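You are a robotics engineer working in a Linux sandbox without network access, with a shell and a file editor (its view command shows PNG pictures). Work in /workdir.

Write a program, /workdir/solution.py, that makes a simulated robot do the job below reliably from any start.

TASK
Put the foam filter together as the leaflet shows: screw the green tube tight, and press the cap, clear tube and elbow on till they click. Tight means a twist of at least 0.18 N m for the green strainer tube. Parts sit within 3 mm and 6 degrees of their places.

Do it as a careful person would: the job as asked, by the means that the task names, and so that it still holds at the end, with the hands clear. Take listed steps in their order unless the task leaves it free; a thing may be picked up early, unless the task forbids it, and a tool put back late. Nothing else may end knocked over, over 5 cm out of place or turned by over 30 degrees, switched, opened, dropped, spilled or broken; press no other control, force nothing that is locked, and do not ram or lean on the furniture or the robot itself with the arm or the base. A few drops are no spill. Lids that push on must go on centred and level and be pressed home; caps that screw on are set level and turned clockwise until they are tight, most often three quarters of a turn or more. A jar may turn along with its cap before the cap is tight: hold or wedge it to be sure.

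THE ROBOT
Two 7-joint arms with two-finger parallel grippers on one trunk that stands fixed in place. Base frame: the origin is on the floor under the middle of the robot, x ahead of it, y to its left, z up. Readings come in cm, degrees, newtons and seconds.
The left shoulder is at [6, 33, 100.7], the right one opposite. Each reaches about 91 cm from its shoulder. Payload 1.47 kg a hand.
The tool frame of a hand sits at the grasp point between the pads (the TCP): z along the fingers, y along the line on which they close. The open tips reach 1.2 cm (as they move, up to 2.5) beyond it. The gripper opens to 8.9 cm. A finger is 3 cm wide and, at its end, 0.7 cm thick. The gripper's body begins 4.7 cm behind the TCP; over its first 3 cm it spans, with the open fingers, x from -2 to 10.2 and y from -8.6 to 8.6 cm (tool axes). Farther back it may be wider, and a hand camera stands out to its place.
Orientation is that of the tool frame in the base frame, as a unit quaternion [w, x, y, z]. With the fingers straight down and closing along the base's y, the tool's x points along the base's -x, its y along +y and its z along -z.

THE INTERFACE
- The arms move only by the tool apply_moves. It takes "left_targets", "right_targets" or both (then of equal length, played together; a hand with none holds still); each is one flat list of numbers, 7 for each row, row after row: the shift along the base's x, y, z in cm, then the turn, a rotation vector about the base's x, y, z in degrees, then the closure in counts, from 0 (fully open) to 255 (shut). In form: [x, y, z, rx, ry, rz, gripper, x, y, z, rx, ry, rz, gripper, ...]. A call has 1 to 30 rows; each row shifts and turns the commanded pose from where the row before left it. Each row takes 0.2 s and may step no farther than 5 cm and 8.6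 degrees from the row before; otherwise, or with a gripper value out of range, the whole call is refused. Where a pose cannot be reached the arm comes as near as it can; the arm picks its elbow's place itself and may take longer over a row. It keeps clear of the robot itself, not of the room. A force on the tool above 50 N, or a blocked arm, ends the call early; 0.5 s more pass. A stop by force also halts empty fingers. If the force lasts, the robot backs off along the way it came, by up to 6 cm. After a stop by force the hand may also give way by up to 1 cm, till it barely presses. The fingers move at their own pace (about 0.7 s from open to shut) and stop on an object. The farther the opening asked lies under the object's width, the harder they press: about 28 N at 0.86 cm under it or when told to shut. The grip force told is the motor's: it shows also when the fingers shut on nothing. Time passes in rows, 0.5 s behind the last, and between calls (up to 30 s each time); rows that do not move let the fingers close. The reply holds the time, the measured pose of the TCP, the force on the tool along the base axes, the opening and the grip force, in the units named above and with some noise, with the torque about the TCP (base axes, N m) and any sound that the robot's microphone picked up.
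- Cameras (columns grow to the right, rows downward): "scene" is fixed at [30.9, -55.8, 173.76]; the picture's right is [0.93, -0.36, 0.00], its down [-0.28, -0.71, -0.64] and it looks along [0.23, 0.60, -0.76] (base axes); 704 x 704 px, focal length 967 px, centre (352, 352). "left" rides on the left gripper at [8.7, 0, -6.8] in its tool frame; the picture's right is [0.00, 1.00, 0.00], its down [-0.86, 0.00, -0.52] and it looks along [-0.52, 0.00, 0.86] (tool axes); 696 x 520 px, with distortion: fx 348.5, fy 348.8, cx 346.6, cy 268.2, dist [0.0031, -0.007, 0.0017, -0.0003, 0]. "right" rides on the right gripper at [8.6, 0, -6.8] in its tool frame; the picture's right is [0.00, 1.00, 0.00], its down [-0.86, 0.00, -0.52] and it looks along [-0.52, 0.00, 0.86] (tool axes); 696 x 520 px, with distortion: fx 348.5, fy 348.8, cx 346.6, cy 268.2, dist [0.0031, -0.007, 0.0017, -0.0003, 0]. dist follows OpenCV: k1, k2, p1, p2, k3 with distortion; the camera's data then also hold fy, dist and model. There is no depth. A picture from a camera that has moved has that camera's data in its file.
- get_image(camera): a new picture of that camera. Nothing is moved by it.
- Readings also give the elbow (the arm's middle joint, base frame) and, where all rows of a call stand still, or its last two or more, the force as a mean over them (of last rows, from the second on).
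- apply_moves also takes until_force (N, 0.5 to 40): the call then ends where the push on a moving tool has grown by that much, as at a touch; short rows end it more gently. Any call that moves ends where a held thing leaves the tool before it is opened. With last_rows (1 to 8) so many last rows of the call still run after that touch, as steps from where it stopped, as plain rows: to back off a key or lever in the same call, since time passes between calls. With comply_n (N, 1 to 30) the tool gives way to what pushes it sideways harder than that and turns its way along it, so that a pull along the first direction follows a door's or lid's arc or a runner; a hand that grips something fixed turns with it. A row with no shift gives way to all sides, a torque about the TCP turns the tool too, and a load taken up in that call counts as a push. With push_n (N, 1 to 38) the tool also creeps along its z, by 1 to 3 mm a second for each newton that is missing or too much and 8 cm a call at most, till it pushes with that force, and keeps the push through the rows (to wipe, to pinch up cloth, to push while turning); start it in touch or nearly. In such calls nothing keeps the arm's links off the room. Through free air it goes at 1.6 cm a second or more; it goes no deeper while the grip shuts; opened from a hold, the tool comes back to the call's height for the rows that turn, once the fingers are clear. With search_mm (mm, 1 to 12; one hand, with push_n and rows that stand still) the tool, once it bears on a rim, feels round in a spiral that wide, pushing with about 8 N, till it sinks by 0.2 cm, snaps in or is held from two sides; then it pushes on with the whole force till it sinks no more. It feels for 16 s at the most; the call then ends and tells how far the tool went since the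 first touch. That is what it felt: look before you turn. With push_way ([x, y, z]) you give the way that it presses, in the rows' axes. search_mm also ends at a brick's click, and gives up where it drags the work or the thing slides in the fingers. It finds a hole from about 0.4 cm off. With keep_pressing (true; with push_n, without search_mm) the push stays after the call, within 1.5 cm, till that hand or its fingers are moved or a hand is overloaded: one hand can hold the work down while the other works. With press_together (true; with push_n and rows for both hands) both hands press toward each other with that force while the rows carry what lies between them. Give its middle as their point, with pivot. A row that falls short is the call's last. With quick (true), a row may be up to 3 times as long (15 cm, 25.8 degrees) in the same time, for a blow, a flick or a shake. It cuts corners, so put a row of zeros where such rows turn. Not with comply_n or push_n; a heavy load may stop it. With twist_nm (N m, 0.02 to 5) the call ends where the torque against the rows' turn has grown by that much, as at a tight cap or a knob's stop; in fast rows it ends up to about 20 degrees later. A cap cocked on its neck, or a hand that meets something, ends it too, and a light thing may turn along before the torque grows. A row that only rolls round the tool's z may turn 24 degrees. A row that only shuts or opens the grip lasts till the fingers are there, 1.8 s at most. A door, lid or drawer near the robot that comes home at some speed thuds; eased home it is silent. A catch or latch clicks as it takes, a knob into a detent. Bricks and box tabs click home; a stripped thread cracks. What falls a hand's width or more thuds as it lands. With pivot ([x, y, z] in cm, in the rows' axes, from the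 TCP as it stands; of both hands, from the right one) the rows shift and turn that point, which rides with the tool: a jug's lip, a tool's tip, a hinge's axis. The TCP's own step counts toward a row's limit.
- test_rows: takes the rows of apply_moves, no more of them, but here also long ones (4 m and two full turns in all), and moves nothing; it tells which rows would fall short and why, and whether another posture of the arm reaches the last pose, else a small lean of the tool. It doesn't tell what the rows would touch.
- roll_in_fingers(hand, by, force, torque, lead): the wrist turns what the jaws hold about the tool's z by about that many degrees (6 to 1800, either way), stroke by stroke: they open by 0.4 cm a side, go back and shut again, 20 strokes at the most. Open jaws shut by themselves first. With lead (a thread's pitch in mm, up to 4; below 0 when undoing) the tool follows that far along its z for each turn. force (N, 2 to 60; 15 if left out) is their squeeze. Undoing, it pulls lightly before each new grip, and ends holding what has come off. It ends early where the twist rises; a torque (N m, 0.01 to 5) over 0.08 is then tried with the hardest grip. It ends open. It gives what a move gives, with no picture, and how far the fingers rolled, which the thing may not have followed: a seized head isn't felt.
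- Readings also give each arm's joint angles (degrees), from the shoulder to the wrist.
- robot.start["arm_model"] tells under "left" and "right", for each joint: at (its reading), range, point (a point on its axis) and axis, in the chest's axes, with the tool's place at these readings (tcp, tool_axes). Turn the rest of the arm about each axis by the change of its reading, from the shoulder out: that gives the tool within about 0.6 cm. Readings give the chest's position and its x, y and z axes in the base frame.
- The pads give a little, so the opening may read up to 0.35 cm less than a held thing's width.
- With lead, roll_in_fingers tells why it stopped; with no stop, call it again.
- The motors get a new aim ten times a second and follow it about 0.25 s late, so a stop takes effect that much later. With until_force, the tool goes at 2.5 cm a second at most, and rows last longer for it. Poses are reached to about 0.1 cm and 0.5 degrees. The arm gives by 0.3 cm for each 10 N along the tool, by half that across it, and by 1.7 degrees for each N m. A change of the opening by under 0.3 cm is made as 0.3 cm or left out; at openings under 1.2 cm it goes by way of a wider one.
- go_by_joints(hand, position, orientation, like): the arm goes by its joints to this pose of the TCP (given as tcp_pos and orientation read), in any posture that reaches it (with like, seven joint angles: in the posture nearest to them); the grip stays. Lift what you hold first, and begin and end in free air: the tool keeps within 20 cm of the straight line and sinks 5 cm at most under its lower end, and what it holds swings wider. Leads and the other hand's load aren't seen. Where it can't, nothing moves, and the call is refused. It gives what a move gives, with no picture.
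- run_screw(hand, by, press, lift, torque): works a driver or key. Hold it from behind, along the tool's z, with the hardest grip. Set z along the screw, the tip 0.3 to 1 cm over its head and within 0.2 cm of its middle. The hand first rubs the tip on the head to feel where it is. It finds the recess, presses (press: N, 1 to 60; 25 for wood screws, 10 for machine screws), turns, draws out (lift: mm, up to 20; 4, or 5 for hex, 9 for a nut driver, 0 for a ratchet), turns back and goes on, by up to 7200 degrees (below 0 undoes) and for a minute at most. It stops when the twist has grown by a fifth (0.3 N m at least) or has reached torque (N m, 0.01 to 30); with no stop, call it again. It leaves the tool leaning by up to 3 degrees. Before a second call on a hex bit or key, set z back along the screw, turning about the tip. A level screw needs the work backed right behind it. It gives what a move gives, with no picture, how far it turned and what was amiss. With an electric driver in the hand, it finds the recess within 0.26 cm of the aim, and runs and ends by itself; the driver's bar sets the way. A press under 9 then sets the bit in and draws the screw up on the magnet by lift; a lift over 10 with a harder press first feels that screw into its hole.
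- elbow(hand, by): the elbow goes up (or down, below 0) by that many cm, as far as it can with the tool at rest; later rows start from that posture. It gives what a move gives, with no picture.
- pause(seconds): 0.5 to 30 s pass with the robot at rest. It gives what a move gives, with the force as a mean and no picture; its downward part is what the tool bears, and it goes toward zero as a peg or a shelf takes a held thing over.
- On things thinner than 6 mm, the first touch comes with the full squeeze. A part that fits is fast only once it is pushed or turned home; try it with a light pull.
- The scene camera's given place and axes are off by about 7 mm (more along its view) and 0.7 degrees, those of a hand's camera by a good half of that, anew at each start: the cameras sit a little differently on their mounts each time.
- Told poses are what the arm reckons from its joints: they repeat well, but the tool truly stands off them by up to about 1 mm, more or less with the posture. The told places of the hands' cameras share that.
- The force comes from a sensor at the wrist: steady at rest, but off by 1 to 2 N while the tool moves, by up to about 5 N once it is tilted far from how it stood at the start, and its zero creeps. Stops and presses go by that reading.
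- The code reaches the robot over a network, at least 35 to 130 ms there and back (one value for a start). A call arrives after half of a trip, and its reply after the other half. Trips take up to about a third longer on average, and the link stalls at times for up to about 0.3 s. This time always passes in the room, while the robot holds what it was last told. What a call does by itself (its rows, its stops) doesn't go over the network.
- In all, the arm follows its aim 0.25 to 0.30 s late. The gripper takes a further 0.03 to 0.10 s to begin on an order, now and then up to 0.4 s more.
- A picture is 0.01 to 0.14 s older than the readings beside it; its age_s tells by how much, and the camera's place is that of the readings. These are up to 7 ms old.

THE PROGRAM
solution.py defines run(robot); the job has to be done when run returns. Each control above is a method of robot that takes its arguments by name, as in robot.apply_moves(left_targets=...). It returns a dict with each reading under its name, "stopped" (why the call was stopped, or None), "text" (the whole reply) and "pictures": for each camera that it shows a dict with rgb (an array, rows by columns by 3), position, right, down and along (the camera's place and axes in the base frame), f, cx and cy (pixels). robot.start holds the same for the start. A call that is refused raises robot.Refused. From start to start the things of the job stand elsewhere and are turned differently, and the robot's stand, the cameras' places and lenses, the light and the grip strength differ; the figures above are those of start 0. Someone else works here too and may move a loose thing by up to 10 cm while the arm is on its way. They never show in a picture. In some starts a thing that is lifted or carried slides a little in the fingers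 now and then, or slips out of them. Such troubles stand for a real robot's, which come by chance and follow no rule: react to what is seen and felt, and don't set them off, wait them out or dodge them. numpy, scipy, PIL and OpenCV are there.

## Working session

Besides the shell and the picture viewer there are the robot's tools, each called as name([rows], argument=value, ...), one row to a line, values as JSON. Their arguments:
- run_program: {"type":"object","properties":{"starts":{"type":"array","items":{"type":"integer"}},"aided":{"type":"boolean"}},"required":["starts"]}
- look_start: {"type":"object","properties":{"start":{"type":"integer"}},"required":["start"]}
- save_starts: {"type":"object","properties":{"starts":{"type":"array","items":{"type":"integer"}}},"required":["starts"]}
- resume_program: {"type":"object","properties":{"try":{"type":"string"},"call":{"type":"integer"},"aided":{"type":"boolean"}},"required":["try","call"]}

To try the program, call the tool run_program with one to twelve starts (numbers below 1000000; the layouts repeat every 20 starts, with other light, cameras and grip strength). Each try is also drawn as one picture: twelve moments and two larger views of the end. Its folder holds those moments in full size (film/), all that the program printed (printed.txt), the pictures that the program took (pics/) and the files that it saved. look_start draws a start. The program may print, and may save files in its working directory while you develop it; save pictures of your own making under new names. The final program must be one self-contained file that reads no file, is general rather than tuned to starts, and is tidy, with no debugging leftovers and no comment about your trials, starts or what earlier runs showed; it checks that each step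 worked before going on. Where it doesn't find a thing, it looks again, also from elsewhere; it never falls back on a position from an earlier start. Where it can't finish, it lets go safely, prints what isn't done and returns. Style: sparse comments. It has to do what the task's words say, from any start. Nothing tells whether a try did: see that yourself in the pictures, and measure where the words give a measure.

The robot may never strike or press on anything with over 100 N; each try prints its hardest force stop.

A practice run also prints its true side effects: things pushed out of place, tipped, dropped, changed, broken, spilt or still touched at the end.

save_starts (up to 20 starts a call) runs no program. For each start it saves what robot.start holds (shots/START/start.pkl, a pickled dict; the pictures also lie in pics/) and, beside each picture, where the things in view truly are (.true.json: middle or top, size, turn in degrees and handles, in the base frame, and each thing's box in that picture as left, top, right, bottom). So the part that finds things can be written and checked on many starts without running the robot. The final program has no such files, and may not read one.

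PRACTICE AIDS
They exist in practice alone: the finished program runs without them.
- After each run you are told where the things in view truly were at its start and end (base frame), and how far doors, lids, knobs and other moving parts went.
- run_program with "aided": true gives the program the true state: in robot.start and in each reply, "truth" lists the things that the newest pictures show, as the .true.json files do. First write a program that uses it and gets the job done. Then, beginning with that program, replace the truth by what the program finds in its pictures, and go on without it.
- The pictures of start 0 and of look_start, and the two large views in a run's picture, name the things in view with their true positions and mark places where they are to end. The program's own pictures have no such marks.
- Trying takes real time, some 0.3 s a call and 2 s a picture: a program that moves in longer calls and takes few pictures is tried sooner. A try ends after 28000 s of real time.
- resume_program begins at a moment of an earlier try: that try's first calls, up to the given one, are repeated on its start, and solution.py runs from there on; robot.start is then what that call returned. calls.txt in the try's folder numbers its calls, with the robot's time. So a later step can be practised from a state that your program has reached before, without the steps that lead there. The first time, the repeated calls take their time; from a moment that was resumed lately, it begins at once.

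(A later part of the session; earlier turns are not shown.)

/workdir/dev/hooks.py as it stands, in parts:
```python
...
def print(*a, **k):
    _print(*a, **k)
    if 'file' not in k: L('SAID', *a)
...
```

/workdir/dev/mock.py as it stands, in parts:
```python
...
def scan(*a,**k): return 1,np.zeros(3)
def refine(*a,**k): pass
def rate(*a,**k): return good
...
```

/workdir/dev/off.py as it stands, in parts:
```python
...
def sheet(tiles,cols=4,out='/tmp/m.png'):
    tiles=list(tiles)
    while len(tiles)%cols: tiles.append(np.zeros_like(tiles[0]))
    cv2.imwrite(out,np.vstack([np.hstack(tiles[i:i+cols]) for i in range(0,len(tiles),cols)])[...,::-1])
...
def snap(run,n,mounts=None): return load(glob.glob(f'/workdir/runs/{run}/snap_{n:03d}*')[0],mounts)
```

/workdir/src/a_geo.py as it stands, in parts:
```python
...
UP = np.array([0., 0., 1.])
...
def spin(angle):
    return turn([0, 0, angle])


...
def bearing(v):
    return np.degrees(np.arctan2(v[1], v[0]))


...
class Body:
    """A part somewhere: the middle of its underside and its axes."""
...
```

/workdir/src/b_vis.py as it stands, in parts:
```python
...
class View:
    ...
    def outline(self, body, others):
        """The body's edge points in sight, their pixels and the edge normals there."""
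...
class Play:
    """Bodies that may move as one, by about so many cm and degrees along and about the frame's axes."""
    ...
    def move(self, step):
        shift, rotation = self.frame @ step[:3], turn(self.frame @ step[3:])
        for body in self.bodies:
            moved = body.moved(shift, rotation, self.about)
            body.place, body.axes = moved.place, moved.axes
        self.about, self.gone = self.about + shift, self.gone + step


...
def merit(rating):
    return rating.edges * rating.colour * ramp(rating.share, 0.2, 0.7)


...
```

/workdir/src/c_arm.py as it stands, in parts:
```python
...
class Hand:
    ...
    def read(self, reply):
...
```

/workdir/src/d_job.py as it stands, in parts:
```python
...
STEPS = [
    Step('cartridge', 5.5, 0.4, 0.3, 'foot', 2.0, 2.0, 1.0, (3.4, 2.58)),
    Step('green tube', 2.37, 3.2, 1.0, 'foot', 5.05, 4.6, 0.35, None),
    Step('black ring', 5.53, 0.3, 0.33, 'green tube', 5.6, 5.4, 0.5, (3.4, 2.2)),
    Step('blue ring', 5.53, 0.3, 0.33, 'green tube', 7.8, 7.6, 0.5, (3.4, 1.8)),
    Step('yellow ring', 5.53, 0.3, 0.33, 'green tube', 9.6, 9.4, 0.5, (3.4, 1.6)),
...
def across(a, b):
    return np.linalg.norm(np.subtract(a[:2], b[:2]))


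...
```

```bash
cd /workdir && sed -n 1,420p src/d_job.py
```

```text
# ---------------------------------------------------------------- the job

# hold: height of the grip on the part; release, seat: its underside over the bench when let go and when home;
# slack: a part that stops farther than this over its release height has caught on a rim;
# press: the fingers' opening, and the height on the part, at which their edges push it down.
Step = namedtuple('Step', 'name width hold squeeze carrier release seat slack press')
STEPS = [
    Step('cartridge', 5.5, 0.4, 0.3, 'foot', 2.0, 2.0, 1.0, (3.4, 2.58)),
    Step('green tube', 2.37, 3.2, 1.0, 'foot', 5.05, 4.6, 0.35, None),
    Step('black ring', 5.53, 0.3, 0.33, 'green tube', 5.6, 5.4, 0.5, (3.4, 2.2)),
    Step('blue ring', 5.53, 0.3, 0.33, 'green tube', 7.8, 7.6, 0.5, (3.4, 1.8)),
    Step('yellow ring', 5.53, 0.3, 0.33, 'green tube', 9.6, 9.4, 0.5, (3.4, 1.6)),
    Step('air stone', 1.44, 1.6, 0.35, 'green tube', 10.7, 8.2, 0.6, (0.4, 3.8)),
    Step('cap', 4.55, 0.3, 0.5, 'green tube', 11.2, 11.1, 0.5, (1.9, 1.4)),
    Step('clear tube', 1.79, 2.5, 0.8, 'cap', 12.6, 12.5, 0.45, (0.8, 6.0)),
    Step('elbow', 2.37, 0.3, 0.9, 'clear tube', 17.5, 17.4, 0.55, (1.8, 1.25)),
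]
MEDIA = ('cartridge', 'black ring', 'blue ring', 'yellow ring')
CLICKING = ('cap', 'clear tube', 'elbow')
LEANS = (40, 30, 20, 10, 50)
SKEWS = np.arange(-70, 71, 10)
ON_A_TOP = (1, 1, 0.3, 0.05, 0.05, 10)
UNCALIBRATED = (1, 1, 0.5, 0.05, 0.05, 10)
SURE, CERTAIN = 0.3, 0.44
TIGHT = 0.25


def gripping(step, place, heading, lean):
    pose = corner_at(place + step.hold * UP, heading, lean, step.width)
    return pose.shifted(-max(1 - lean / 40, 0) * pose.forward())


def resting(name, place):
    """The ways a part may stand at a place."""
    place = [*place[:2], BENCH if name == 'foot' else TRAY]
    return [Body(name, place, spin(a)) for a in ([0] if SHAPES[name].round else range(0, 360, 30))]


def skins(bodies):
    return np.vstack([np.empty((0, 3))] + [b.skin() for b in bodies])


def across(a, b):
    return np.linalg.norm(np.subtract(a[:2], b[:2]))


def effort(hand, pose, gap, points):
    return hand.strain(pose) + 4 * max(1.5 - room(pose, gap, points), 0) ** 2


def easiest(hand, pose_at, gap, points, headings):
    """The least effort, and the heading that takes it."""
    return min((effort(hand, pose_at(h), gap, points), h) for h in headings)


class Job:
    def __init__(self, robot):
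        self.sounds = []
        self.hands = [Hand(robot, side, self.sounds) for side in SHOULDER]
        self.loose, self.last_seen, self.seated, self.snags = {}, {}, [], []
        self.axis = self.spout = None

    # ------------------------------------------------------------ what is where

    def on_axis(self, height):
        return np.array([*self.axis[:2], BENCH + height])

    def stack(self):
        if self.axis is None:
            return []
        heights = [('foot', 0)] + [(s.name, s.seat) for s in self.seated]
        return [Body(name, self.on_axis(height), spin(self.spout or 0)) for name, height in heights]

    def top(self):
        return skins(self.stack())[:, 2].max(initial=BENCH)

    def bodies(self, but=None):
        return [b for b in [*self.stack(), *self.loose.values()] if b.name != but]

    def note(self, body):
        self.last_seen[body.name] = body.place
        if body.name == 'foot':
            self.axis = body.place
        else:
            self.loose[body.name] = body

    def tray_of(self, name):
        """The middle of the loose parts that are laid out with this one, if any is known."""
        mates = [b.place for b in self.loose.values() if name != 'foot' and (b.name in MEDIA) == (name in MEDIA)]
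        return [np.median(mates, axis=0)] if mates else []

    def clicked(self):
        heard = ' '.join(self.sounds)
        return heard.rfind('snap') > heard.rfind('pop')

    # ------------------------------------------------------------ getting about

    def travel(self, hand, goal):
        """Moves to the goal over whatever stands in between."""
        points, start = skins(self.bodies()), hand.pose
        load = hand.load.skin() if hand.load else None

        def space(pose):
            return room(pose, max(hand.gap, hand.opening), points, load)

        needed = min(1.7, space(start), space(goal)) - 0.2
        for height in np.arange(min(start.tcp[2], goal.tcp[2], 108), 110, 2):
            a, b = (p.shifted(max(height - p.tcp[2], 0) * UP) for p in (start, goal))
            if all(space(a.towards(b, share)) > needed for share in np.linspace(0, 1, 30)):
                break
        hand.glide(*[p for p, end in ((a, start), (b, goal)) if p.tcp[2] > end.tcp[2]], goal)

    def park(self, hand):
        if np.linalg.norm(hand.pose.tcp - hand.overlook().tcp) > 1:
            self.travel(hand, hand.overlook())
        if hand.twisted():
            hand.untwist()

    def use(self, hand):
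        for other in self.hands:
            if other is not hand or (hand.twisted() and not hand.load):
                self.park(other)
        return hand

    def peer(self, hand, hover):
        """Pictures from a little way back and from the hover pose, where the hand stays."""
        views = []
        for pose in (hover.shifted(UP - 6.5 * hover.forward()), hover):
            self.travel(hand, pose)
            views.append(hand.view())
        return views

    def look_round(self, hand, point, sights):
        views, points = [], skins(self.bodies())
        hand.opening = WIDEST
        for distance, skew, lean in sights:
            heading = hand.heading_to(point) + skew * hand.outwards
            poses = [looking_at(point, distance, heading, less) for less in range(lean, -1, -10)]
            pose = min(poses, key=lambda p: max(hand.strain(p), 1))
            while room(pose, WIDEST, points) < 3:
                pose = pose.shifted(UP)
            with suppress(Trouble):
                self.travel(hand, pose)
            views.append(hand.view())
        return views

    def nearest_hand(self, point):
        return min(self.hands, key=lambda h: across(h.shoulder, point))

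    def stance(self, pose_at, gap, heading=None):
        """The easiest hand and pose for work at the stack."""
        points, options = skins(self.loose.values()), []
        for hand in self.hands:
            away = 0.5 * (across(hand.pose.tcp, self.axis) > 12)
            headings = hand.heading_to(self.axis) + SKEWS if heading is None else [heading]
            for rank, lean in enumerate(LEANS):
                cost, best = easiest(hand, lambda h: pose_at(h, lean), gap, points, headings)
                options.append((cost + away + 0.2 * rank, hand, pose_at(best, lean)))
        _, hand, pose = min(options, key=lambda o: o[0])
        return self.use(hand), pose

    # ------------------------------------------------------------ finding

    def survey(self):
        """Finds the parts from above, and corrects each camera's mount on them."""
        for hand in self.hands:
            hand.untwist()
        overviews = {hand: hand.view() for hand in self.hands}
        found = [sweep([view], resting(name, view.eye), [], view.eye + [6, 0, 0], 33, spread=UNCALIBRATED)
                 for name, shape in SHAPES.items() if shape.opaque for view in overviews.values()]
        for body, rating in sorted(found, key=lambda f: -merit(f[1])):
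            if merit(rating) > CERTAIN and all(b.name != body.name and apart(body, b) for b in self.bodies()):
                self.note(body)
        sightings = {}
        for hand in self.hands:
            near = sorted((b.place for b in self.bodies()), key=lambda p: across(p, hand.shoulder))[:4]
            centre = np.median(near or [[*hand.overlook().tcp[:2], TRAY]], axis=0)
            sightings[hand] = [overviews[hand], *self.look_round(self.use(hand), centre, [(27, 40, 12), (25, -40, 38)])]
            self.calibrate(hand, sightings[hand])
        for name in SHAPES:
            if name not in self.last_seen:
                if not any(self.spot(name, sightings[self.nearest_hand(c)], c) for c in self.tray_of(name)):
                    self.seek(name)

    def calibrate(self, hand, views):
        """Shifts and turns the camera on its mount till its views agree on where the parts are."""
        bodies = [b for b in self.bodies() if b.shape.opaque]
        marks = []
        for view in views:
            for body in bodies:
                if view.rate(body, bodies).share > 0.6 and np.linalg.norm(body.place - view.eye) < 52:
                    match, rating = best_match([view], [body], bodies, (2.2, 2.2), UNCALIBRATED)
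                    if merit(rating) > SURE:
                        marks.append(view.marks(match, bodies, 2)._replace(body=body))
        seen = [b for b in bodies if any(m.body is b for m in marks)]
        for body in seen:
            body.place[2] = resting(body.name, body.place)[0].place[2]
        plays = [Play([b], (1, 1, 0.01, 0.05, 0.05, 0.01 if b.shape.round else 10)) for b in seen]
        for scale in (20, 8, 3, 1.5, 1):
            adjust(marks, plays, scale, hand.mount)
        refine(views, plays, reaches=(2, 1.5, 1.5), mount=hand.mount)
        for body in seen:
            self.note(body)

    def spot(self, name, views, centre):
        """Looks for a part round a place in these pictures."""
        others = list(self.loose.values()) if name == 'foot' else self.bodies(name)
        body, rating = sweep(views, resting(name, centre), others, centre, 16, spread=ON_A_TOP)
        if merit(rating) > CERTAIN:
            self.note(body)
        return merit(rating) > CERTAIN

    def seek(self, name):
        """Looks for a part where it last was, then on its tray, then all over the bench."""
        self.loose.pop(name, None)
        likely = ([self.last_seen[name]] if name in self.last_seen else []) + self.tray_of(name)
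        within_reach = [(x, y) for x in (48, 68) for y in (-33, -11, 11, 33)]
        within_reach.sort(key=lambda p: across(p, likely[0] if likely else (60, 0)))
        for place in likely + within_reach:
            centre = np.array([*place[:2], TRAY])
            hand = self.use(self.nearest_hand(centre))
            if self.spot(name, self.look_round(hand, centre, [(30, 30, 20), (29, -30, 40)]), centre):
                return
        raise Trouble(f'the {name} is nowhere to be seen')

    def find_stack(self, views, carrier, beside=()):
        """Lays the stack, and then the part that carries the next one, on the pictures."""
        stack, others = self.stack(), [*self.loose.values(), *beside]
        play = Play(stack, (1, 1, 0.01, 0.05, 0.05, 0.01))
        play.move(np.concatenate([scan(views, stack, others, (1.5, 1.5))[1], np.zeros(3)]))
        refine(views, [play], others)
        if merit(rate(views, stack[0], [*stack, *others])) < SURE:
            return False
        body = next(b for b in stack if b.name == carrier)
        refine(views, [Play([body], (0.05, 0.05, 0.01, 0.05, 0.05, 0.01))], [*stack, *others], (2, 1.5))
        self.axis = body.place
        return True

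    def find_load(self, hand, view):
        """Sees how the part lies in the fingers."""
        seed, forward = hand.held(), hand.pose.forward()
        frame = np.column_stack([forward, np.cross(UP, forward), UP])
        seeds = [seed.moved(rotation=spin(a)) for a in ([0] if seed.shape.round else range(-20, 21, 10))]
        spread = (0.3, 0.1, 0.01, 0.01, 0.01, 0.01 if seed.shape.round else 5)
        body, rating = best_match([view], seeds, [], (0.6, 0.1), spread, frame, frame.T[:2])
        if merit(rating) < SURE and hand.squeeze < 5:
            hand.load, self.last_seen[seed.name] = None, seed.place
            if across(seed.place, self.axis) < 2:
                self.seated.append(STEPS[len(self.seated)])
            raise Trouble(f'the {seed.name} has left the fingers')
        if merit(rating) > SURE / 2:
            hand.hold(body)

    # ------------------------------------------------------------ picking up and putting on

    def plan(self, step):
        """The hand, headings and lean that suit both the part's place and the stack."""
        body, gap = self.loose[step.name], step.width + 1.5
        around = np.vstack([skins(self.bodies(step.name)), *self.snags])
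        beside = skins(b for b in self.loose.values() if b is not body)
        seat, options = self.on_axis(step.release), []
        for hand in self.hands:
            froms = hand.heading_to(body.place) + SKEWS if body.shape.round else [body.heading()]
            tos = hand.heading_to(seat) + SKEWS if body.shape.round or self.spout is None else [self.spout]
            for rank, lean in enumerate(LEANS):
                taking, heading = easiest(hand, lambda h: gripping(step, body.place, h, lean), gap, around, froms)
                putting, last = easiest(hand, lambda h: gripping(step, seat, h, lean), gap, beside, tos)
                options.append((taking + putting + 0.2 * rank, hand, heading, lean, last))
        return min(options, key=lambda o: o[0])[1:]

    def pick(self, step):
        for _ in range(5):
            if step.name not in self.loose:
                self.seek(step.name)
            body = self.loose[step.name]
            hand, heading, lean, _ = self.plan(step)
            self.use(hand).opening = step.width + 2.2
            rise = (body.shape.height - step.hold + 1.8) * UP
            views = self.peer(hand, gripping(step, body.place, heading, lean).shifted(rise))
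            found, rating = best_match(views, resting(step.name, body.place), self.bodies(), (2, 2), ON_A_TOP)
            if merit(rating) < CERTAIN:
                del self.loose[step.name]
                continue
            self.note(found)
            askew = 0 if found.shape.round else wrap(found.heading() - heading)
            if across(found.place, body.place) > 1.2 or abs(askew) > 12:
                continue
            grasp = gripping(step, found.place, heading + askew, lean)
            hand.opening = step.width + 1.5
            hand.go(grasp.shifted(rise))
            if hand.lower(grasp.tcp[2], pace=0.5) < 0.3:
                hand.go(grasp)
                hand.grip(step.width - step.squeeze)
                if hand.squeeze > 0.35 and abs(hand.gap - step.width) < 0.6:
                    return self.lift(hand, found)
                hand.grip(step.width + 1.5)
            else:
                tips = finger_corner(hand.gap) + np.outer([1, -1], [0, hand.gap / 2 + 0.4, 0])
                self.snags.append(hand.pose.tcp + tips @ hand.pose.tool.T)
            hand.go(grasp.shifted(rise))
        raise Trouble(f'the {step.name} could not be gripped')

    def lift(self, hand, body):
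        del self.loose[body.name]
        if 'ring' in body.name:
            squash = np.diag([1, (hand.gap + 0.05) / (2 * body.shape.radius), 1])
            body = Body(body.name, body.place, spin(bearing(hand.pose.forward())), squash)
        hand.hold(body)
        hand.taken_at = hand.pose
        hand.follow([hand.aim.shifted(3.2 * UP)], pace=0.8)
        self.find_load(hand, hand.view())
        return hand

    def put_back(self, hand):
        self.travel(hand, hand.taken_at.shifted(3.2 * UP))
        hand.lower(hand.taken_at.tcp[2], pace=0.5)
        hand.grip(hand.gap + 1.6)
        body, hand.load = hand.held(), None
        self.note(Body(body.name, body.place, body.axes))
        hand.go(hand.pose.shifted((body.shape.height + 1.8) * UP), pace=2)

    def presenting(self, hand, heading, place):
        """The pose that holds the load upright with its underside at a place."""
        body, pose = hand.held(), hand.pose
        if body.tilt() > 2:
            pose = pose.turned(turn(body.tilt() * unit(np.cross(body.axes[:, 2], UP))), body.place)
        facing = bearing(pose.forward()) if body.shape.round else body.heading()
        return pose.turned(spin(heading - facing), body.place).shifted(place - body.place)

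    def put_on(self, hand, step):
        headings = hand.heading_to(self.axis) + SKEWS if hand.load.shape.round else [self.spout]
        _, heading = easiest(hand, lambda h: self.presenting(hand, h, self.on_axis(step.release)),
                             step.width + 1.5, skins(self.loose.values()), headings)

        def above(gap):
            return self.presenting(hand, heading, self.on_axis(self.top() - BENCH + gap))

        for _ in range(3):
            hover = above(1.8)
            self.travel(hand, hover.shifted(UP - 6.5 * hover.forward()))
            view = hand.view()
            self.find_load(hand, view)
            if not self.find_stack([view], step.carrier, [hand.held()]):
                self.put_back(hand)
                self.seek('foot')
                raise Trouble('the foot was not where it had been')
            self.travel(hand, above(1.8))
            self.find_load(hand, hand.view())
            hand.go(above(0.8))
            hand.go(above(0.7))
            if self.thread_on(hand, step, hand.pose.tcp[2] - hand.held().place[2]):
                hand.load = None
                self.seated.append(step)
                return self.withdraw(hand, step.width + 1.3)
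            hand.go(above(1.8), pace=1)
        raise Trouble(f'the {step.name} does not go on')

    def thread_on(self, hand, step, over):
        """Lowers the load till it rests in its place; over is the TCP's height above its underside."""
        height = BENCH + step.release + over
        if step.name == 'air stone':
            return hand.work_down(height, step.slack)
        if 'ring' not in step.name:
            return hand.work_down(height - 0.7, 0.7 + step.slack) and hand.pose.tcp[2] > height - 0.55
        if not hand.work_down(self.top() - 1.1 + over, step.slack):
            return False
        # The tube pushes the ring round again; a tight grip would now clamp it.
        hand.grip(step.width)
        hand.lower(height - 0.2, pace=0.5)
        return True

    def inspect(self, step):
        """Looks at the stack; gives the newest part as it sits there, and the pictures."""
        point, heading = self.on_axis(self.top() + 1.8 - BENCH), None
        for _ in range(2):
            hand, pose = self.stance(lambda h, lean: corner_at(point, h, lean, WIDEST), WIDEST, heading)
            hand.opening = WIDEST
            views = self.peer(hand, pose)
            if not self.find_stack(views, step.carrier):
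                self.seek('foot')
                raise Trouble('the foot was not where it had been')
            seed = self.stack()[-1]
            spread = (0.2, 0.2, 0.4, 3, 3, 0.01 if seed.shape.round else 10)
            seeds = [seed.moved(z * UP) for z in np.arange(0, self.top() - seed.place[2], 1.5)]
            for group in (seeds[:1], seeds):
                body, rating = best_match(views, group, self.bodies(), (0.3, 0.8), spread, ways=[pose.forward(), UP])
                if merit(rating) > (SURE if step.name == 'air stone' else CERTAIN):
                    return body, views
            heading = bearing(pose.forward()) - np.copysign(35, hand.askew(pose))
        self.last_seen[self.seated.pop().name] = self.axis
        raise Trouble(f'the {step.name} is not on the stack')

    # ------------------------------------------------------------ making fast

    def sweep_round(self, step, place):
        """The hand and lean with the widest easy swing round the stack, and that swing's ends."""
        points, options = skins(self.loose.values()), []
        for hand in self.hands:
            away = 0.2 * (across(hand.pose.tcp, place) > 12)
            headings = hand.heading_to(place) + np.arange(-50, 51, 10)
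            for rank, lean in enumerate(LEANS[:3]):
                costs = [effort(hand, gripping(step, place, h, lean), step.width + 1.3, points) for h in headings]
                for low in range(len(headings)):
                    for high in range(low + 2, len(headings)):
                        cost = max(costs[low:high + 1]) + 20 / (high - low) + 0.2 * rank + away
                        options.append((cost, hand, lean, headings[low], headings[high]))
        _, hand, lean, low, high = min(options, key=lambda o: o[0])
        return self.use(hand), lean, low, high

    def clear_of_stack(self, pose, opening, extra=0.):
        """The pose, raised till the fingers are over the stack."""
        corner = pose.tcp + pose.tool @ finger_corner(opening)
        return pose.shifted(max(self.top() + extra + 1.8 - corner[2], 0) * UP)

    def straddle(self, hand, step, pose):
        """Brings the open fingers down on both sides of the stack."""
        hand.opening = step.width + 1.3
        self.travel(hand, self.clear_of_stack(pose, hand.opening))
```

```bash
cd /workdir && sed -n 421,900p src/d_job.py
```

```text
        if hand.lower(pose.tcp[2], pace=0.5) > 0.3:
            raise Trouble(f'the fingers do not get round the {step.name}')
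        hand.go(pose)

    def withdraw(self, hand, opening):
        hand.grip(opening)
        hand.go(self.clear_of_stack(hand.pose, opening), pace=2)

    def screw(self, step):
        """Turns the tube clockwise, stroke by stroke, bearing down so that the foot stays put."""
        # Just over the flange the fingers cannot slide down the tube.
        step, place = step._replace(hold=0.9), self.on_axis(step.release)
        hand, lean, low, high = self.sweep_round(step, place)
        shut, wide = step.width - step.squeeze, step.width + 1.3

        def facing():
            return high + wrap(bearing(hand.pose.forward()) - high)

        def arc(last, depth):
            headings = np.linspace(facing(), last, int(abs(last - facing()) / 7.9) + 2)[1:]
            return [hand.bearing_down(gripping(step, place, h, lean), depth) for h in headings]

        def open_and_face(heading):
            hand.follow([*arc(facing(), 0), wide, *arc(heading, 0)], still=0)
            hand.swing_elbow()

        def bear(push):
            """Grips and pushes down with about that force; tells the depth that takes."""
            depth = 0.05 * push
            hand.follow([shut, *arc(facing(), depth)], pace=0.5)
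            for _ in range(4):
                missing = push - (hand.force[2] - unloaded)
                if missing < 0.1 * push:
                    break
                depth += 0.06 * missing
                hand.follow(arc(facing(), depth), pace=0.5)
            return depth

        def twist():
            return hand.moment[2] + np.cross(hand.pose.tcp - place, hand.force)[2] / 100

        def is_tight():
            """Whether two of a few small turns under a firm push meet the full twist."""
            open_and_face(facing())
            depth, start = bear(19), facing()
            idle, met = np.mean([twist() for _ in range(4) if hand.follow([])] or [np.inf]), 0
            for heading in start - np.arange(1, 9):
                hand.follow(arc(heading, depth), still=0)
                met += twist() - idle > TIGHT
                if met == 2:
                    return True
            return False

        self.straddle(hand, step, gripping(step, place, high, lean))
        unloaded = hand.feel()[2]
        running, turned, tight = bear(11), 0, False
        while not tight and turned < 2200:
            # The torque's zero wanders as the wrist turns, so each stroke goes in short legs.
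            start = facing()
            legs = np.linspace(start, low, int((start - low) / 36) + 2)[1:]
            ran_free = all(hand.follow(arc(end, running), still=0, twist_nm=0.15) for end in legs)
            turned += max(start - facing(), 20)
            tight = (turned > 1400 or not ran_free) and is_tight()
            if not tight:
                open_and_face(high if facing() < low + 20 else facing())
                hand.follow([shut, *arc(facing(), running)], still=0)
        hand.follow(arc(facing(), 0), still=0)
        self.withdraw(hand, wide)
        if not tight:
            raise Trouble('the green tube does not get tight')

    def turn_cap(self, step, angle):
        place = self.on_axis(step.release)
        hand, lean, low, high = self.sweep_round(step, place)
        strokes = int(abs(angle) / (high - low)) + 1
        first, last = (low + high) / 2 + np.array([-0.5, 0.5]) * angle / strokes
        arc = [gripping(step, place, h, lean) for h in np.linspace(first, last, int(abs(last - first) / 7.9) + 2)]
        self.straddle(hand, step, arc[0])
        hand.follow([step.width - step.squeeze, *arc])
        for _ in range(strokes - 1):
            hand.follow([step.width + 1.3, *arc[::-1], step.width - step.squeeze, *arc])
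        self.withdraw(hand, step.width + 1.3)

    def press(self, step, too_high):
        """Pushes the part straight down with the fingers' edges; one that clicks, harder and harder till it does."""
        opening, height = step.press
        point = self.on_axis(step.seat + height + 0.35)
        facing, wide = (self.spout, step.width + 1.3) if step.name == 'elbow' else (None, opening)
        hand, pose = self.stance(lambda h, lean: corner_at(point, h, lean, opening), opening, facing)
        hand.opening = wide
        self.travel(hand, self.clear_of_stack(pose, wide, max(too_high, 0)))
        hand.lower(pose.tcp[2], pace=0.5)
        hand.grip(opening)
        idle, limit = hand.feel(), 40 if step.name in CLICKING else 2
        pose, depth, push = hand.aim, 0, np.zeros(3)
        while not self.clicked() and push[2] < limit and depth < 5.5 and pose.tcp[2] > hand.pose.tcp[2] - 1.5:
            if push[2] < 2:
                pose = pose.shifted(-0.25 * UP)
                depth += 0.01
            else:
                depth += 0.5
            pose = pose.shifted(push * [1, 1, 0] / 30 * (abs(push[:2]).max() > 1))
            if not hand.follow([hand.bearing_down(pose, depth)], still=3):
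                break
            push = hand.force - idle
        # Fingers that spring up while still shut would pull the part off again.
        hand.follow([hand.bearing_down(hand.pose, 0.25)], pace=0.7)
        self.withdraw(hand, wide)

    # ------------------------------------------------------------ the steps

    def fit(self, step):
        if step not in self.seated:
            self.sounds.clear()
            self.put_on(self.pick(step), step)
        body, views = self.inspect(step)
        if step.name == 'green tube':
            self.screw(step)
            body, views = self.inspect(step)
        # The spout is to stand over the cap's nipple, so the nipple goes where the hand can bring the spout.
        for _ in range(2 if step.name == 'cap' and not self.clicked() else 0):
            angle = wrap(self.plan(STEPS[-1])[-1] - nipple_bearing(views, body))
            if abs(angle) < 10:
                break
            self.turn_cap(step, angle)
            body, views = self.inspect(step)
        for tries_left in (2, 1, 0):
            too_high = body.place[2] - BENCH - step.seat
            low_enough = too_high < (1.4 if step.name == 'air stone' else 0.3)
            if low_enough and (step.name not in CLICKING or self.clicked()):
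                break
            if not tries_left or not step.press:
                raise Trouble(f'the {step.name} is not home')
            self.press(step, too_high)
            body, views = self.inspect(step)
        if step.name == 'cap':
            self.spout = nipple_bearing(views, body)

    def stand_back(self):
        """Lets go of the stack, puts back whatever is held and takes both hands out of the way."""
        for hand in self.hands:
            if hand.load:
                with suppress(Trouble):
                    self.find_load(hand, hand.view())
            elif hand.squeeze > 0.35:
                hand.grip(hand.gap + 1.3)
            with suppress(Trouble):
                hand.go(self.clear_of_stack(hand.pose, hand.gap, 4), pace=2)
            if hand.load:
                self.put_back(hand)
            self.park(hand)

    def insist(self, action, *arguments):
        for _ in range(3):
            try:
                return action(*arguments)
            except Trouble as trouble:
                print(f'Trying again: {trouble}.')
                self.stand_back()
        action(*arguments)


def run(robot):
    job, to_do = Job(robot), list(STEPS)
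    try:
        job.insist(job.survey)
        while to_do:
            job.insist(job.fit, to_do[0])
            del to_do[0]
        print('The filter is put together.')
    except Trouble as trouble:
        print(f'Giving up: {trouble}. Not done:', ', '.join(step.name for step in to_do))
    try:
        job.stand_back()
    except Trouble as trouble:
        print(f'The hands are not parked: {trouble}.')
```

```bash
cd /workdir && cat dev/off.py dev/stack.py dev/hooks.py; ls runs | tail -15; ls dev
```

```text
import sys,glob,pickle,time,numpy as np,cv2
exec(''.join(open(f).read() for f in sorted(glob.glob('/workdir/src/[a-z]_*.py'))))
NAMES={'weighted filter foot':'foot','ceramic bead cartridge':'cartridge','coarse black foam ring':'black ring','medium blue foam ring':'blue ring','fine yellow foam ring':'yellow ring','blue air stone':'air stone','green strainer tube':'green tube','black filter cap':'cap','clear lift tube':'clear tube','black outlet elbow':'elbow'}
np.set_printoptions(precision=2,suppress=True,linewidth=200)
def tbody(t):
    k=NAMES[t['name']]; y=t['yaw'] if k in('elbow','cap') else 0
    p=np.array([*t['centre'][:2],t['foot_top_z'][0]])
    if k=='elbow': p-=spin(y)@[0.7,0,0]
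    return Body(k,p,spin(y))
def load(f,mounts=None):
    o=pickle.load(open(f,'rb')); cam,P=list(o['pictures'].items())[0]; st=o['state']
    if 'png' in P: P['rgb']=cv2.imdecode(P['png'],1)
    if mounts is None: mounts=o.get('mounts')
    q=st[cam+'_orientation']
    v=View(P,np.zeros(6) if mounts is None else mounts[cam],np.array(st[cam+'_tcp_pos']),Rotation.from_quat([*q[1:],q[0]]).as_matrix(),st[cam+'_finger_gap'])
    v.cam=cam; v.f=f; v.rgb=P['rgb']; v.st=st; v.tcp=np.array(st[cam+'_tcp_pos']); v.tool=Rotation.from_quat([*q[1:],q[0]]).as_matrix(); v.gap=st[cam+'_finger_gap']
    v.truth={NAMES[t['name']]:tbody(t) for t in o.get('truth',[]) if t['name'] in NAMES}; v.raw=o.get('truth',[])
    return v
def tile(v,bodies,others=(),n=400,text='',gam=.7,pad=10):
    U=np.vstack([v.outline(b,[*bodies,*others])[1] for b in bodies]); c=(U.max(0)+U.min(0))/2; h=(U.max(0)-U.min(0)).max()/2+pad; sc=n/2/h
    M=np.array([[sc,0,n/2-sc*c[0]],[0,sc,n/2-sc*c[1]]])
    t=cv2.warpAffine(v.rgb,M,(n,n),flags=cv2.INTER_CUBIC); t=(255*(t/255.)**gam).astype('uint8')
    fr=cv2.warpAffine(v.free,M,(n,n))>.5; e=cv2.Canny(fr.astype('uint8')*255,50,100)>0; t[e]=(0,255,255)
    for u in U: cv2.circle(t,tuple(np.round((u-c)*sc+n/2).astype(int)),1,(255,0,0),-1)
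    cv2.putText(t,text,(2,14),0,.45,(255,0,255)); return t
def sheet(tiles,cols=4,out='/tmp/m.png'):
    tiles=list(tiles)
    while len(tiles)%cols: tiles.append(np.zeros_like(tiles[0]))
    cv2.imwrite(out,np.vstack([np.hstack(tiles[i:i+cols]) for i in range(0,len(tiles),cols)])[...,::-1])
def calib_truth(views,mount,names=None):
    """bundle adjustment, seeded from the truth"""
    B={}
    for v in views:
        for k,b in v.truth.items():
            if k not in('clear tube',) and (names is None or k in names): B.setdefault(k,b.moved())
    marks=[]
    for v in views:
        for k,b in B.items():
            others=list(B.values())
            if v.rate(b,others).share<.6 or np.linalg.norm(b.place-v.eye)>52: continue
            f,r=best_match([v],[b],others,(1.6,1.6),(1,1,.5,.05,.05,10))
            if merit(r)>.4: marks.append(v.marks(f,others,2)._replace(body=b))
    plays=[Play([b],(1,1,.01,.05,.05,10 if not b.shape.round else .01)) for b in B.values()]
    for s in (20,8,3,1.5,1): adjust(marks,plays,s,mount)
    refine(views,plays,reaches=(2,1.5,1.5),mount=mount)
    return B

def snap(run,n,mounts=None): return load(glob.glob(f'/workdir/runs/{run}/snap_{n:03d}*')[0],mounts)
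exec(open('/workdir/dev/off.py').read())
import re,collections
D=collections.defaultdict(list)
for f in sorted(glob.glob('/workdir/runs/01[45]*/log.txt')):
    run=f.split('/')[-2]; txt=open(f).read()
    for m in re.finditer(r' match \(v(\d+)\) \(<([a-z ]+) \[(.*?)\].*\n.*find_stack  -> \w+ \(<[a-z ]+ \[(.*?)\]',txt):
        v=snap(run,int(m[1])); ax=np.array(m[4].split(),float); held=Body(m[2],np.array(m[3].split(),float),spin(bearing(np.cross(UP,v.tool[:,1]))))
        k=[s.name for s in STEPS].index(m[2])
        def R(d):
            st=[Body(n,[ax[0]+d[0],ax[1]+d[1],75+h]) for n,h in [('foot',0)]+[(s.name,s.seat) for s in STEPS[:k]]]
            r=[merit(v.rate(b,st+[held])) for b in st]; return r[0],max(r[i] for i,b in enumerate(st) if b.shape.opaque)
        D[m[2]].append((*R((0,0)),max(R(2.5*spin(a)[0])[1] for a in range(0,360,90))))
for k,a in D.items(): a=np.array(a); print(k,len(a),'foot',a[:,0].min().round(2),'best',a[:,1].min().round(2),'false',a[:,2].max().round(2))


# ================= dev hooks
import pickle, time, traceback
np.set_printoptions(precision=2, suppress=True, linewidth=220)
_N = {'weighted filter foot':'foot','ceramic bead cartridge':'cartridge','coarse black foam ring':'black ring','medium blue foam ring':'blue ring','fine yellow foam ring':'yellow ring','blue air stone':'air stone','green strainer tube':'green tube','black filter cap':'cap','clear lift tube':'clear tube','black outlet elbow':'elbow'}
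class _D: log = None; n = 0; calls = 0; clock = 0; T = {}; fresh = set(); state = {}; depth = 0; job = None; tag = ''
def L(*a):
    if _D.log is None: _D.log = open('log.txt', 'w')
    print('%5.0f c%d' % (_D.clock, _D.calls), ' ' * _D.depth, *a, file=_D.log, flush=True)
def _true(k):
    t = _D.T[k]; p = np.array([*t['centre'][:2], t['foot_top_z'][0]])
    return p - (spin(t['yaw']) @ [0.7, 0, 0] if k == 'elbow' else 0)
def _fmt(x):
    if isinstance(x, Body):
        s = f'<{x.name} {x.place} t{x.tilt():.1f}' + ('' if x.shape.round else f' h{x.heading():.0f}')
        if x.name in _D.T: s += f' ERR{"" if x.name in _D.fresh else "?"} {x.place - _true(x.name)} T{_D.T[x.name]["tilt"]}' + (f' H{_D.T[x.name]["yaw"]}' if x.name in ('cap', 'elbow') else '')
        return s + '>'
    if isinstance(x, Rating): return 'R%s' % np.array(x)
    if isinstance(x, Step): return x.name
    if isinstance(x, Hand): return x.side
    if isinstance(x, View): return 'v%d' % x.n
    if isinstance(x, Pose): return f'P{x.tcp}'
    if isinstance(x, (list, tuple)): return '(' + ' '.join(_fmt(y) for y in x) + ')'
    if isinstance(x, (float, np.floating)): return '%.2f' % x
    if callable(x): return ''
    return str(x)
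class _Robot:
    def __init__(s, r): s.r = r; s.start = r.start; s.Refused = r.Refused; _D.state = r.start; _D.clock = r.start.get('clock', 0)
    def __getattr__(s, k):
        def call(**kw):
            o = getattr(s.r, k)(**kw); _D.calls += 1
            if 'clock' in o: _D.clock = o['clock']; _D.state = o
            if k == 'get_image':
                _D.n += 1; _D.fresh = set()
                for t in o.get('truth', []):
                    if t['name'] in _N:
                        n = _N[t['name']]; old = _D.T.get(n); _D.T[n] = t; _D.fresh.add(n)
                        if old and _D.job and (n in _D.job.loose or n == 'foot') and np.linalg.norm(np.subtract(old['centre'], t['centre'])) > 0.25: L('!! MOVED', n, old['centre'], t['centre'], t['foot_top_z'], 'tilt', t['tilt'], 'yaw', old['yaw'], t['yaw'])
                for h in _D.job.hands:
                    if h.load and h.load.name in _D.fresh:
                        t = _D.T[h.load.name]; rel = h.pose.tool.T @ (np.array(t['centre']) - h.pose.tcp)
                        old = getattr(_D, 'rel', None)
                        if old and old[0] == h.load.name and (np.linalg.norm(rel - old[1]) > 0.22 or abs(t['tilt'] - old[2]) > 2): L('!! SLID', h.load.name, 'tool', rel - old[1], 'world', h.pose.tool @ (rel - old[1]), 'tilt', old[2], t['tilt'], 'gap', h.gap, h.squeeze)
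                        _D.rel = (h.load.name, rel, t['tilt'])
                d = dict(o); d['state'] = {a: b for a, b in _D.state.items() if a not in ('pictures', 'truth', 'text', 'arm_model')}
                if _D.job: d['mounts'] = {h.side: h.mount.copy() for h in _D.job.hands}
                pic = dict(d['pictures'][kw['camera']]); pic['png'] = cv2.imencode('.png', pic.pop('rgb'))[1]; d['pictures'] = {kw['camera']: pic}
                pickle.dump(d, open(f'snap_{_D.n:03d}_{kw["camera"]}_{_D.tag}.pkl', 'wb'))
            else:
                for l in o.get('text', '').split('\n'):
                    if not l.startswith(('left_', 'right_', 'clock', 'chest')) and 'joints allow' not in l: L('TEXT', l[:170])
                if _D.tag in ('press', 'screw', 'lower') and k == 'apply_moves':
                    h = 'left' if 'left_targets' in kw else 'right'
                    L('  .', o[h + '_tcp_pos'], 'F', o.get(h + '_mean force', o[h + '_contact_force']), 'Mz', o[h + '_moment'][2], 'gap', o[h + '_finger_gap'], o[h + '_finger_force'])
            return o
        return call
def _trace(owner, name, args=True, before=False, after=None):
    f = owner[name] if isinstance(owner, dict) else getattr(owner, name)
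    def g(*a, **kw):
        shown = _fmt(a[0 if isinstance(owner, dict) else 1:]) if args else ''
        if before: L(name, shown)
        tag, _D.tag = _D.tag, (name if before or name == 'lower' else _D.tag); _D.depth += 1; t = time.process_time()
        try: r = f(*a, **kw)
        except Trouble as e: L('TROUBLE in', name, e); raise
        finally: _D.depth -= 1; _D.tag = tag
        t = time.process_time() - t
        if not before or r is not None or after: L(name, '' if before else shown, '->', _fmt(r), after(a) if after else '', '%.1fs' % t if t > 1 else '')
        return r
    if isinstance(owner, dict): owner[name] = g
    else: setattr(owner, name, g)
_view = Hand.view
def _v(s):
    v = _view(s); v.n = _D.n; return v
Hand.view = _v
_lift = Job.lift
def _l(s, h, b):
    t = _D.T.get(b.name)
    if t: _D.rel = (b.name, h.pose.tool.T @ (np.array(t['centre']) - h.pose.tcp), t['tilt'])
    return _lift(s, h, b)
Job.lift = _l
_init = Job.__init__
def _i(s, r): _init(s, r); _D.job = s
Job.__init__ = _i
for _n in ('fit', 'survey', 'pick', 'put_on', 'inspect', 'screw', 'press', 'turn_cap', 'seek', 'stand_back', 'put_back'):
    if hasattr(Job, _n): _trace(Job, _n, before=True)
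for _n in ('plan', 'stance', 'sweep_round'): _trace(Job, _n, args=False)
_trace(Job, 'calibrate', after=lambda a: str(a[1].mount))
_trace(Job, 'find_stack', args=False, after=lambda a: _fmt([b for b in a[0].stack() if b.name == a[2]]))
_trace(Hand, 'lower'); _trace(Hand, 'work_down'); _trace(Hand, 'untwist', after=lambda a: str(a[0].joints))
_trace(Hand, 'grip', after=lambda a: f'gap {a[0].gap} {a[0].squeeze} J{a[0].joints.round()}')
_bm = best_match
def best_match(views, *a, **kw):
    r = _bm(views, *a, **kw)
    if _D.tag != 'survey' or len(views) > 1 or kw.get('keep'): L('match', _fmt(views), _fmt(r))
    return r
_trace(globals(), 'nipple_bearing', args=False)
_print = print
def print(*a, **k):
    _print(*a, **k)
    if 'file' not in k: L('SAID', *a)
_run = run
def run(robot):
    try: _run(_Robot(robot))
    except Exception: L(traceback.format_exc()); raise
    finally: L('END', {k: (t['centre'], t['foot_top_z'][0], t['tilt'], t['yaw']) for k, t in _D.T.items()})
014_start49
014_start52
014_start54
015_start40
015_start42
015_start44
015_start48
015_start50
015_start51
015_start53
015_start54
015_start55
015_start57
015_start58
015_start59
base.py
crop.py
dims.py
fitdims.py
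foot.py
hooks.py
ik.py
mock.py
mont.py
nip.py
nip2.py
nip3.py
nip4.py
off.py
press.py
stack.py
stats.py
sub.py
vis0.py
```

```bash
cd /workdir && cat > /tmp/a.py <<'E'
exec(open('/workdir/dev/off.py').read())
import re
ims=[]
for f in sorted(glob.glob('/workdir/runs/015*/log.txt'))[:6]:
    run=f.split('/')[-2]; txt=open(f).read()
    for m in re.finditer(r' match \(v(\d+)\) \(<(elbow) \[(.*?)\].*\n.*find_stack  -> (\w+)',txt):
        v=snap(run,int(m[1])); im=v.rgb.copy(); cv2.putText(im,run+' '+m[1]+' '+m[4],(5,20),0,.7,(255,0,255),2); ims.append(im); break
sheet(ims,3)
E
python3 /tmp/a.py; grep -n "find_stack\|TROUBLE\|seek" runs/015_start40/log.txt | tail -20 | cut -c1-200
```

```text
393:  563 c391    find_stack  -> False (<clear tube [70.37 18.55 87.5 ] t0.0 ERR [-0.03  0.05  0.  ] T0>) 
398:  573 c396    seek (foot)
409:  662 c466     TROUBLE in seek the foot is nowhere to be seen
410:  662 c466    TROUBLE in put_on the foot is nowhere to be seen
411:  662 c466   TROUBLE in fit the foot is nowhere to be seen
425:  688 c484    find_stack  -> False (<clear tube [70.37 18.55 87.5 ] t0.0 ERR [-0.03  0.05  0.  ] T0>) 
430:  698 c489    seek (foot)
441:  783 c555     TROUBLE in seek the foot is nowhere to be seen
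442:  783 c555    TROUBLE in put_on the foot is nowhere to be seen
443:  783 c555   TROUBLE in fit the foot is nowhere to be seen
457:  808 c573    find_stack  -> False (<clear tube [70.37 18.55 87.5 ] t0.0 ERR [-0.03  0.05  0.  ] T0>) 
462:  818 c578    seek (foot)
473:  906 c646     TROUBLE in seek the foot is nowhere to be seen
474:  906 c646    TROUBLE in put_on the foot is nowhere to be seen
475:  906 c646   TROUBLE in fit the foot is nowhere to be seen
489:  930 c664    find_stack  -> False (<clear tube [70.37 18.55 87.5 ] t0.0 ERR [-0.03  0.05  0.  ] T0>) 
496:  942 c670    seek (foot)
507: 1030 c738     TROUBLE in seek the foot is nowhere to be seen
508: 1030 c738    TROUBLE in put_on the foot is nowhere to be seen
509: 1030 c738   TROUBLE in fit the foot is nowhere to be seen
```

View /tmp/m.png

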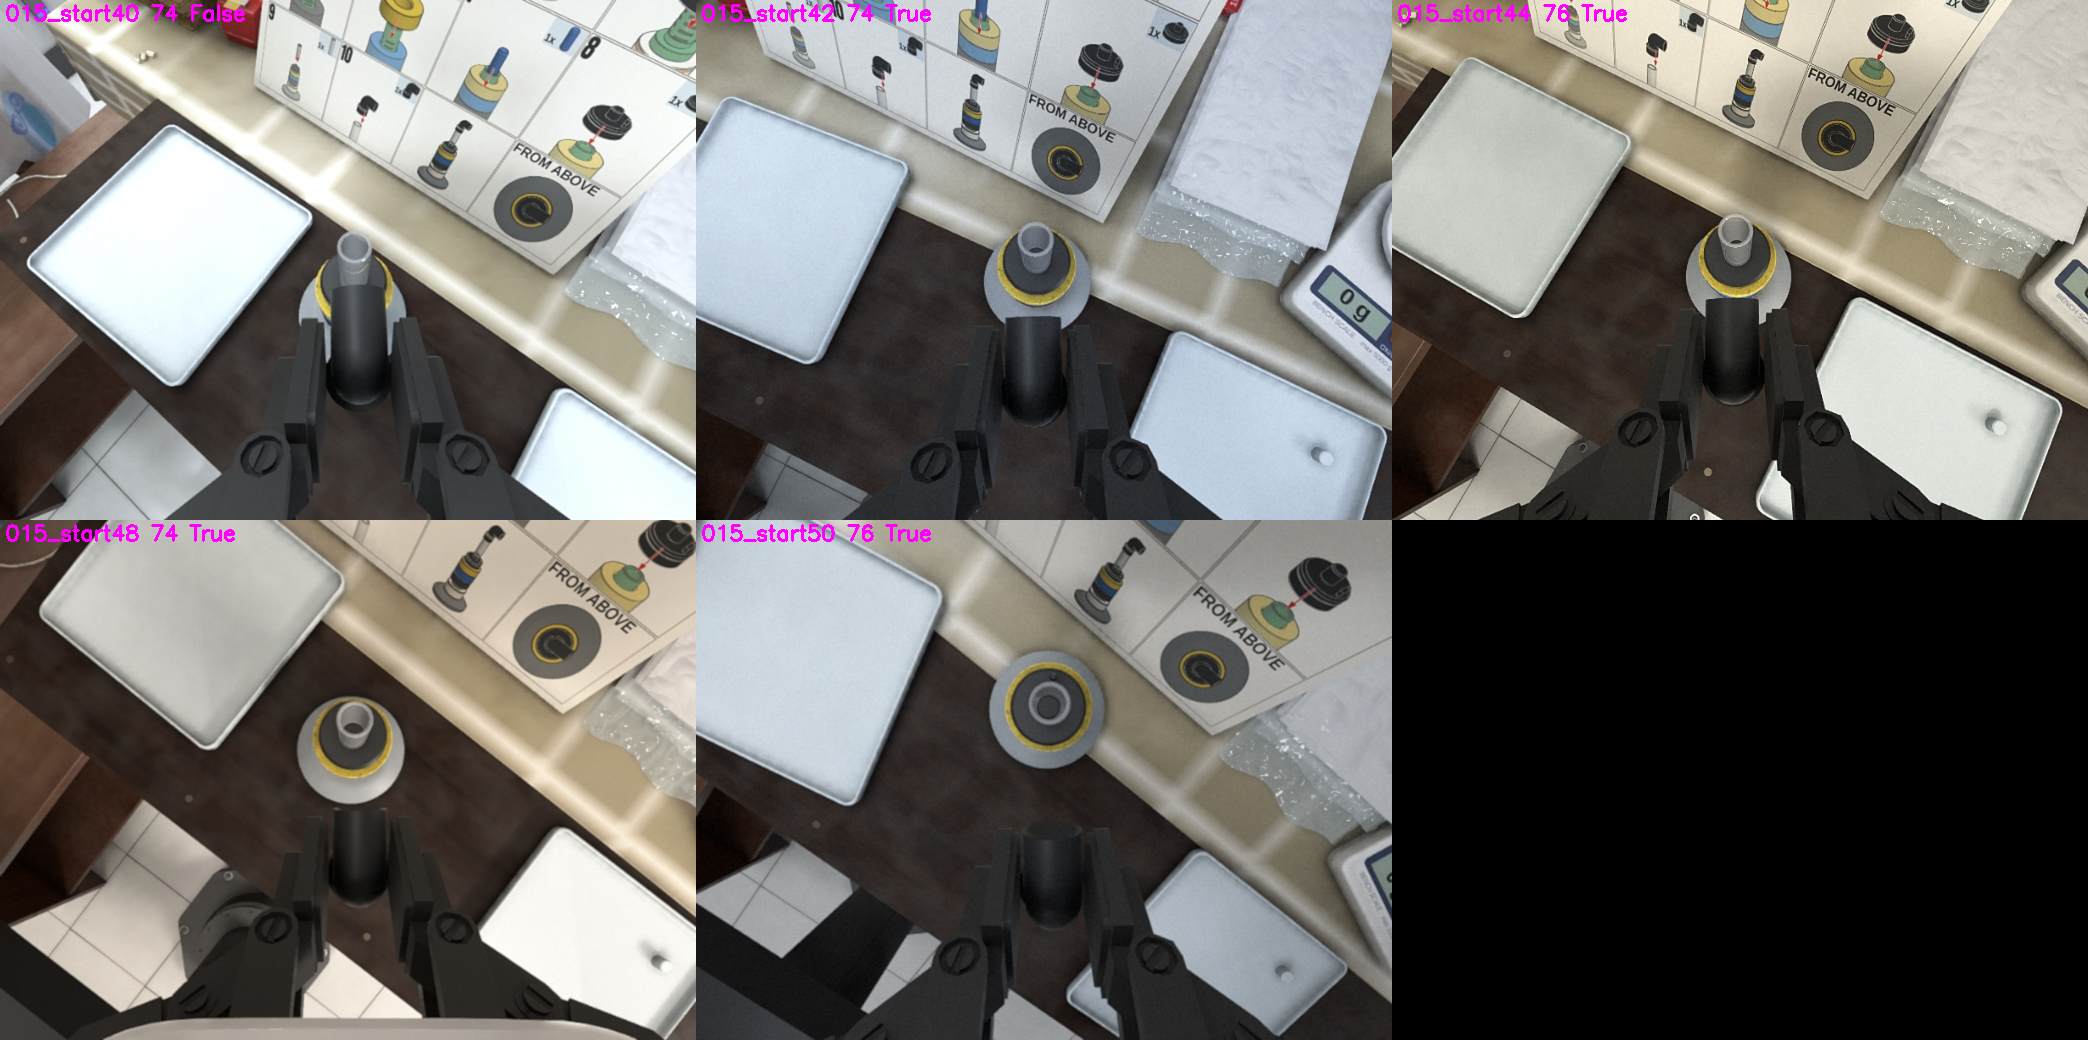

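```bash
cd /workdir && nproc && cat > dev/stack2.py <<'E'
exec(open('/workdir/dev/off.py').read())
import re,collections,multiprocessing as mp
cv2.setNumThreads(1)
jobs=[]
for f in sorted(glob.glob('/workdir/runs/01[45]*/log.txt')):
    run=f.split('/')[-2]; txt=open(f).read()
    for m in re.finditer(r' match \(v(\d+)\) \(<([a-z ]+) \[(.*?)\].*\n.*find_stack  -> \w+ \(<[a-z ]+ \[(.*?)\]',txt):
        if m[2] in ('elbow','clear tube','cartridge','black ring','air stone'): jobs.append((run,int(m[1]),m[2],m[3],m[4]))
def work(j):
    run,n,name,p,a=j
    v=snap(run,n); ax=np.array(a.split(),float); held=Body(name,np.array(p.split(),float),spin(bearing(np.cross(UP,v.tool[:,1]))))
    k=[s.name for s in STEPS].index(name); out=[]
    for d in [(0.3,0.3)]+[4*spin(a)[0][:2] for a in (30,150,270)]:
        st=[Body(n,[ax[0]+d[0],ax[1]+d[1],75+h]) for n,h in [('foot',0)]+[(s.name,s.seat) for s in STEPS[:k]]]
        play=Play(st,(1,1,.01,.05,.05,.01)); play.move(np.concatenate([scan([v],st,[held],(1.5,1.5))[1],np.zeros(3)])); refine([v],[play],[held])
        R=[v.rate(b,st+[held]) for b in st]; N=np.array([len(v.outline(b,st+[held])[0])*r.share for b,r in zip(st,R)])
        out.append([merit(R[0]),max(merit(r) for r in R),np.array([r.edges*r.colour for r in R])@N/max(N.sum(),1),N.sum(),across(st[0].place,ax)])
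    return name,np.array(out),run,n
D=collections.defaultdict(list)
with mp.Pool(4) as P:
    for name,o,run,n in P.map(work,jobs): D[name].append(o)
for k,a in D.items():
    a=np.array(a); F=a[:,1:].reshape(-1,5); F=F[F[:,4]>.5]
    print(k,len(a),'true min',a[:,0].min(0),'max err',a[:,0,4].max().round(2),'false max',F.max(0))
E
time python3 dev/stack2.py
```

```text
2
cartridge 20 true min [  0.6   0.6   0.6 108.    0. ] max err 0.01 false max [  0.15   0.15   0.15 151.     4.55]
black ring 18 true min [  0.72   0.77   0.62 167.     0.  ] max err 0.02 false max [  0.22   0.22   0.11 212.     5.54]
air stone 17 true min [  0.52   0.71   0.61 200.     0.  ] max err 0.04 false max [  0.13   0.47   0.12 311.     5.68]
clear tube 20 true min [  0.51   0.71   0.56 218.     0.01] max err 0.03 false max [  0.29   0.66   0.12 317.     6.11]
elbow 20 true min [  0.07   0.92   0.49 151.     0.  ] max err 0.17 false max [  0.27   0.47   0.22 373.     6.06]
real	0m16.662s
user	0m31.016s
sys	0m1.417s
```

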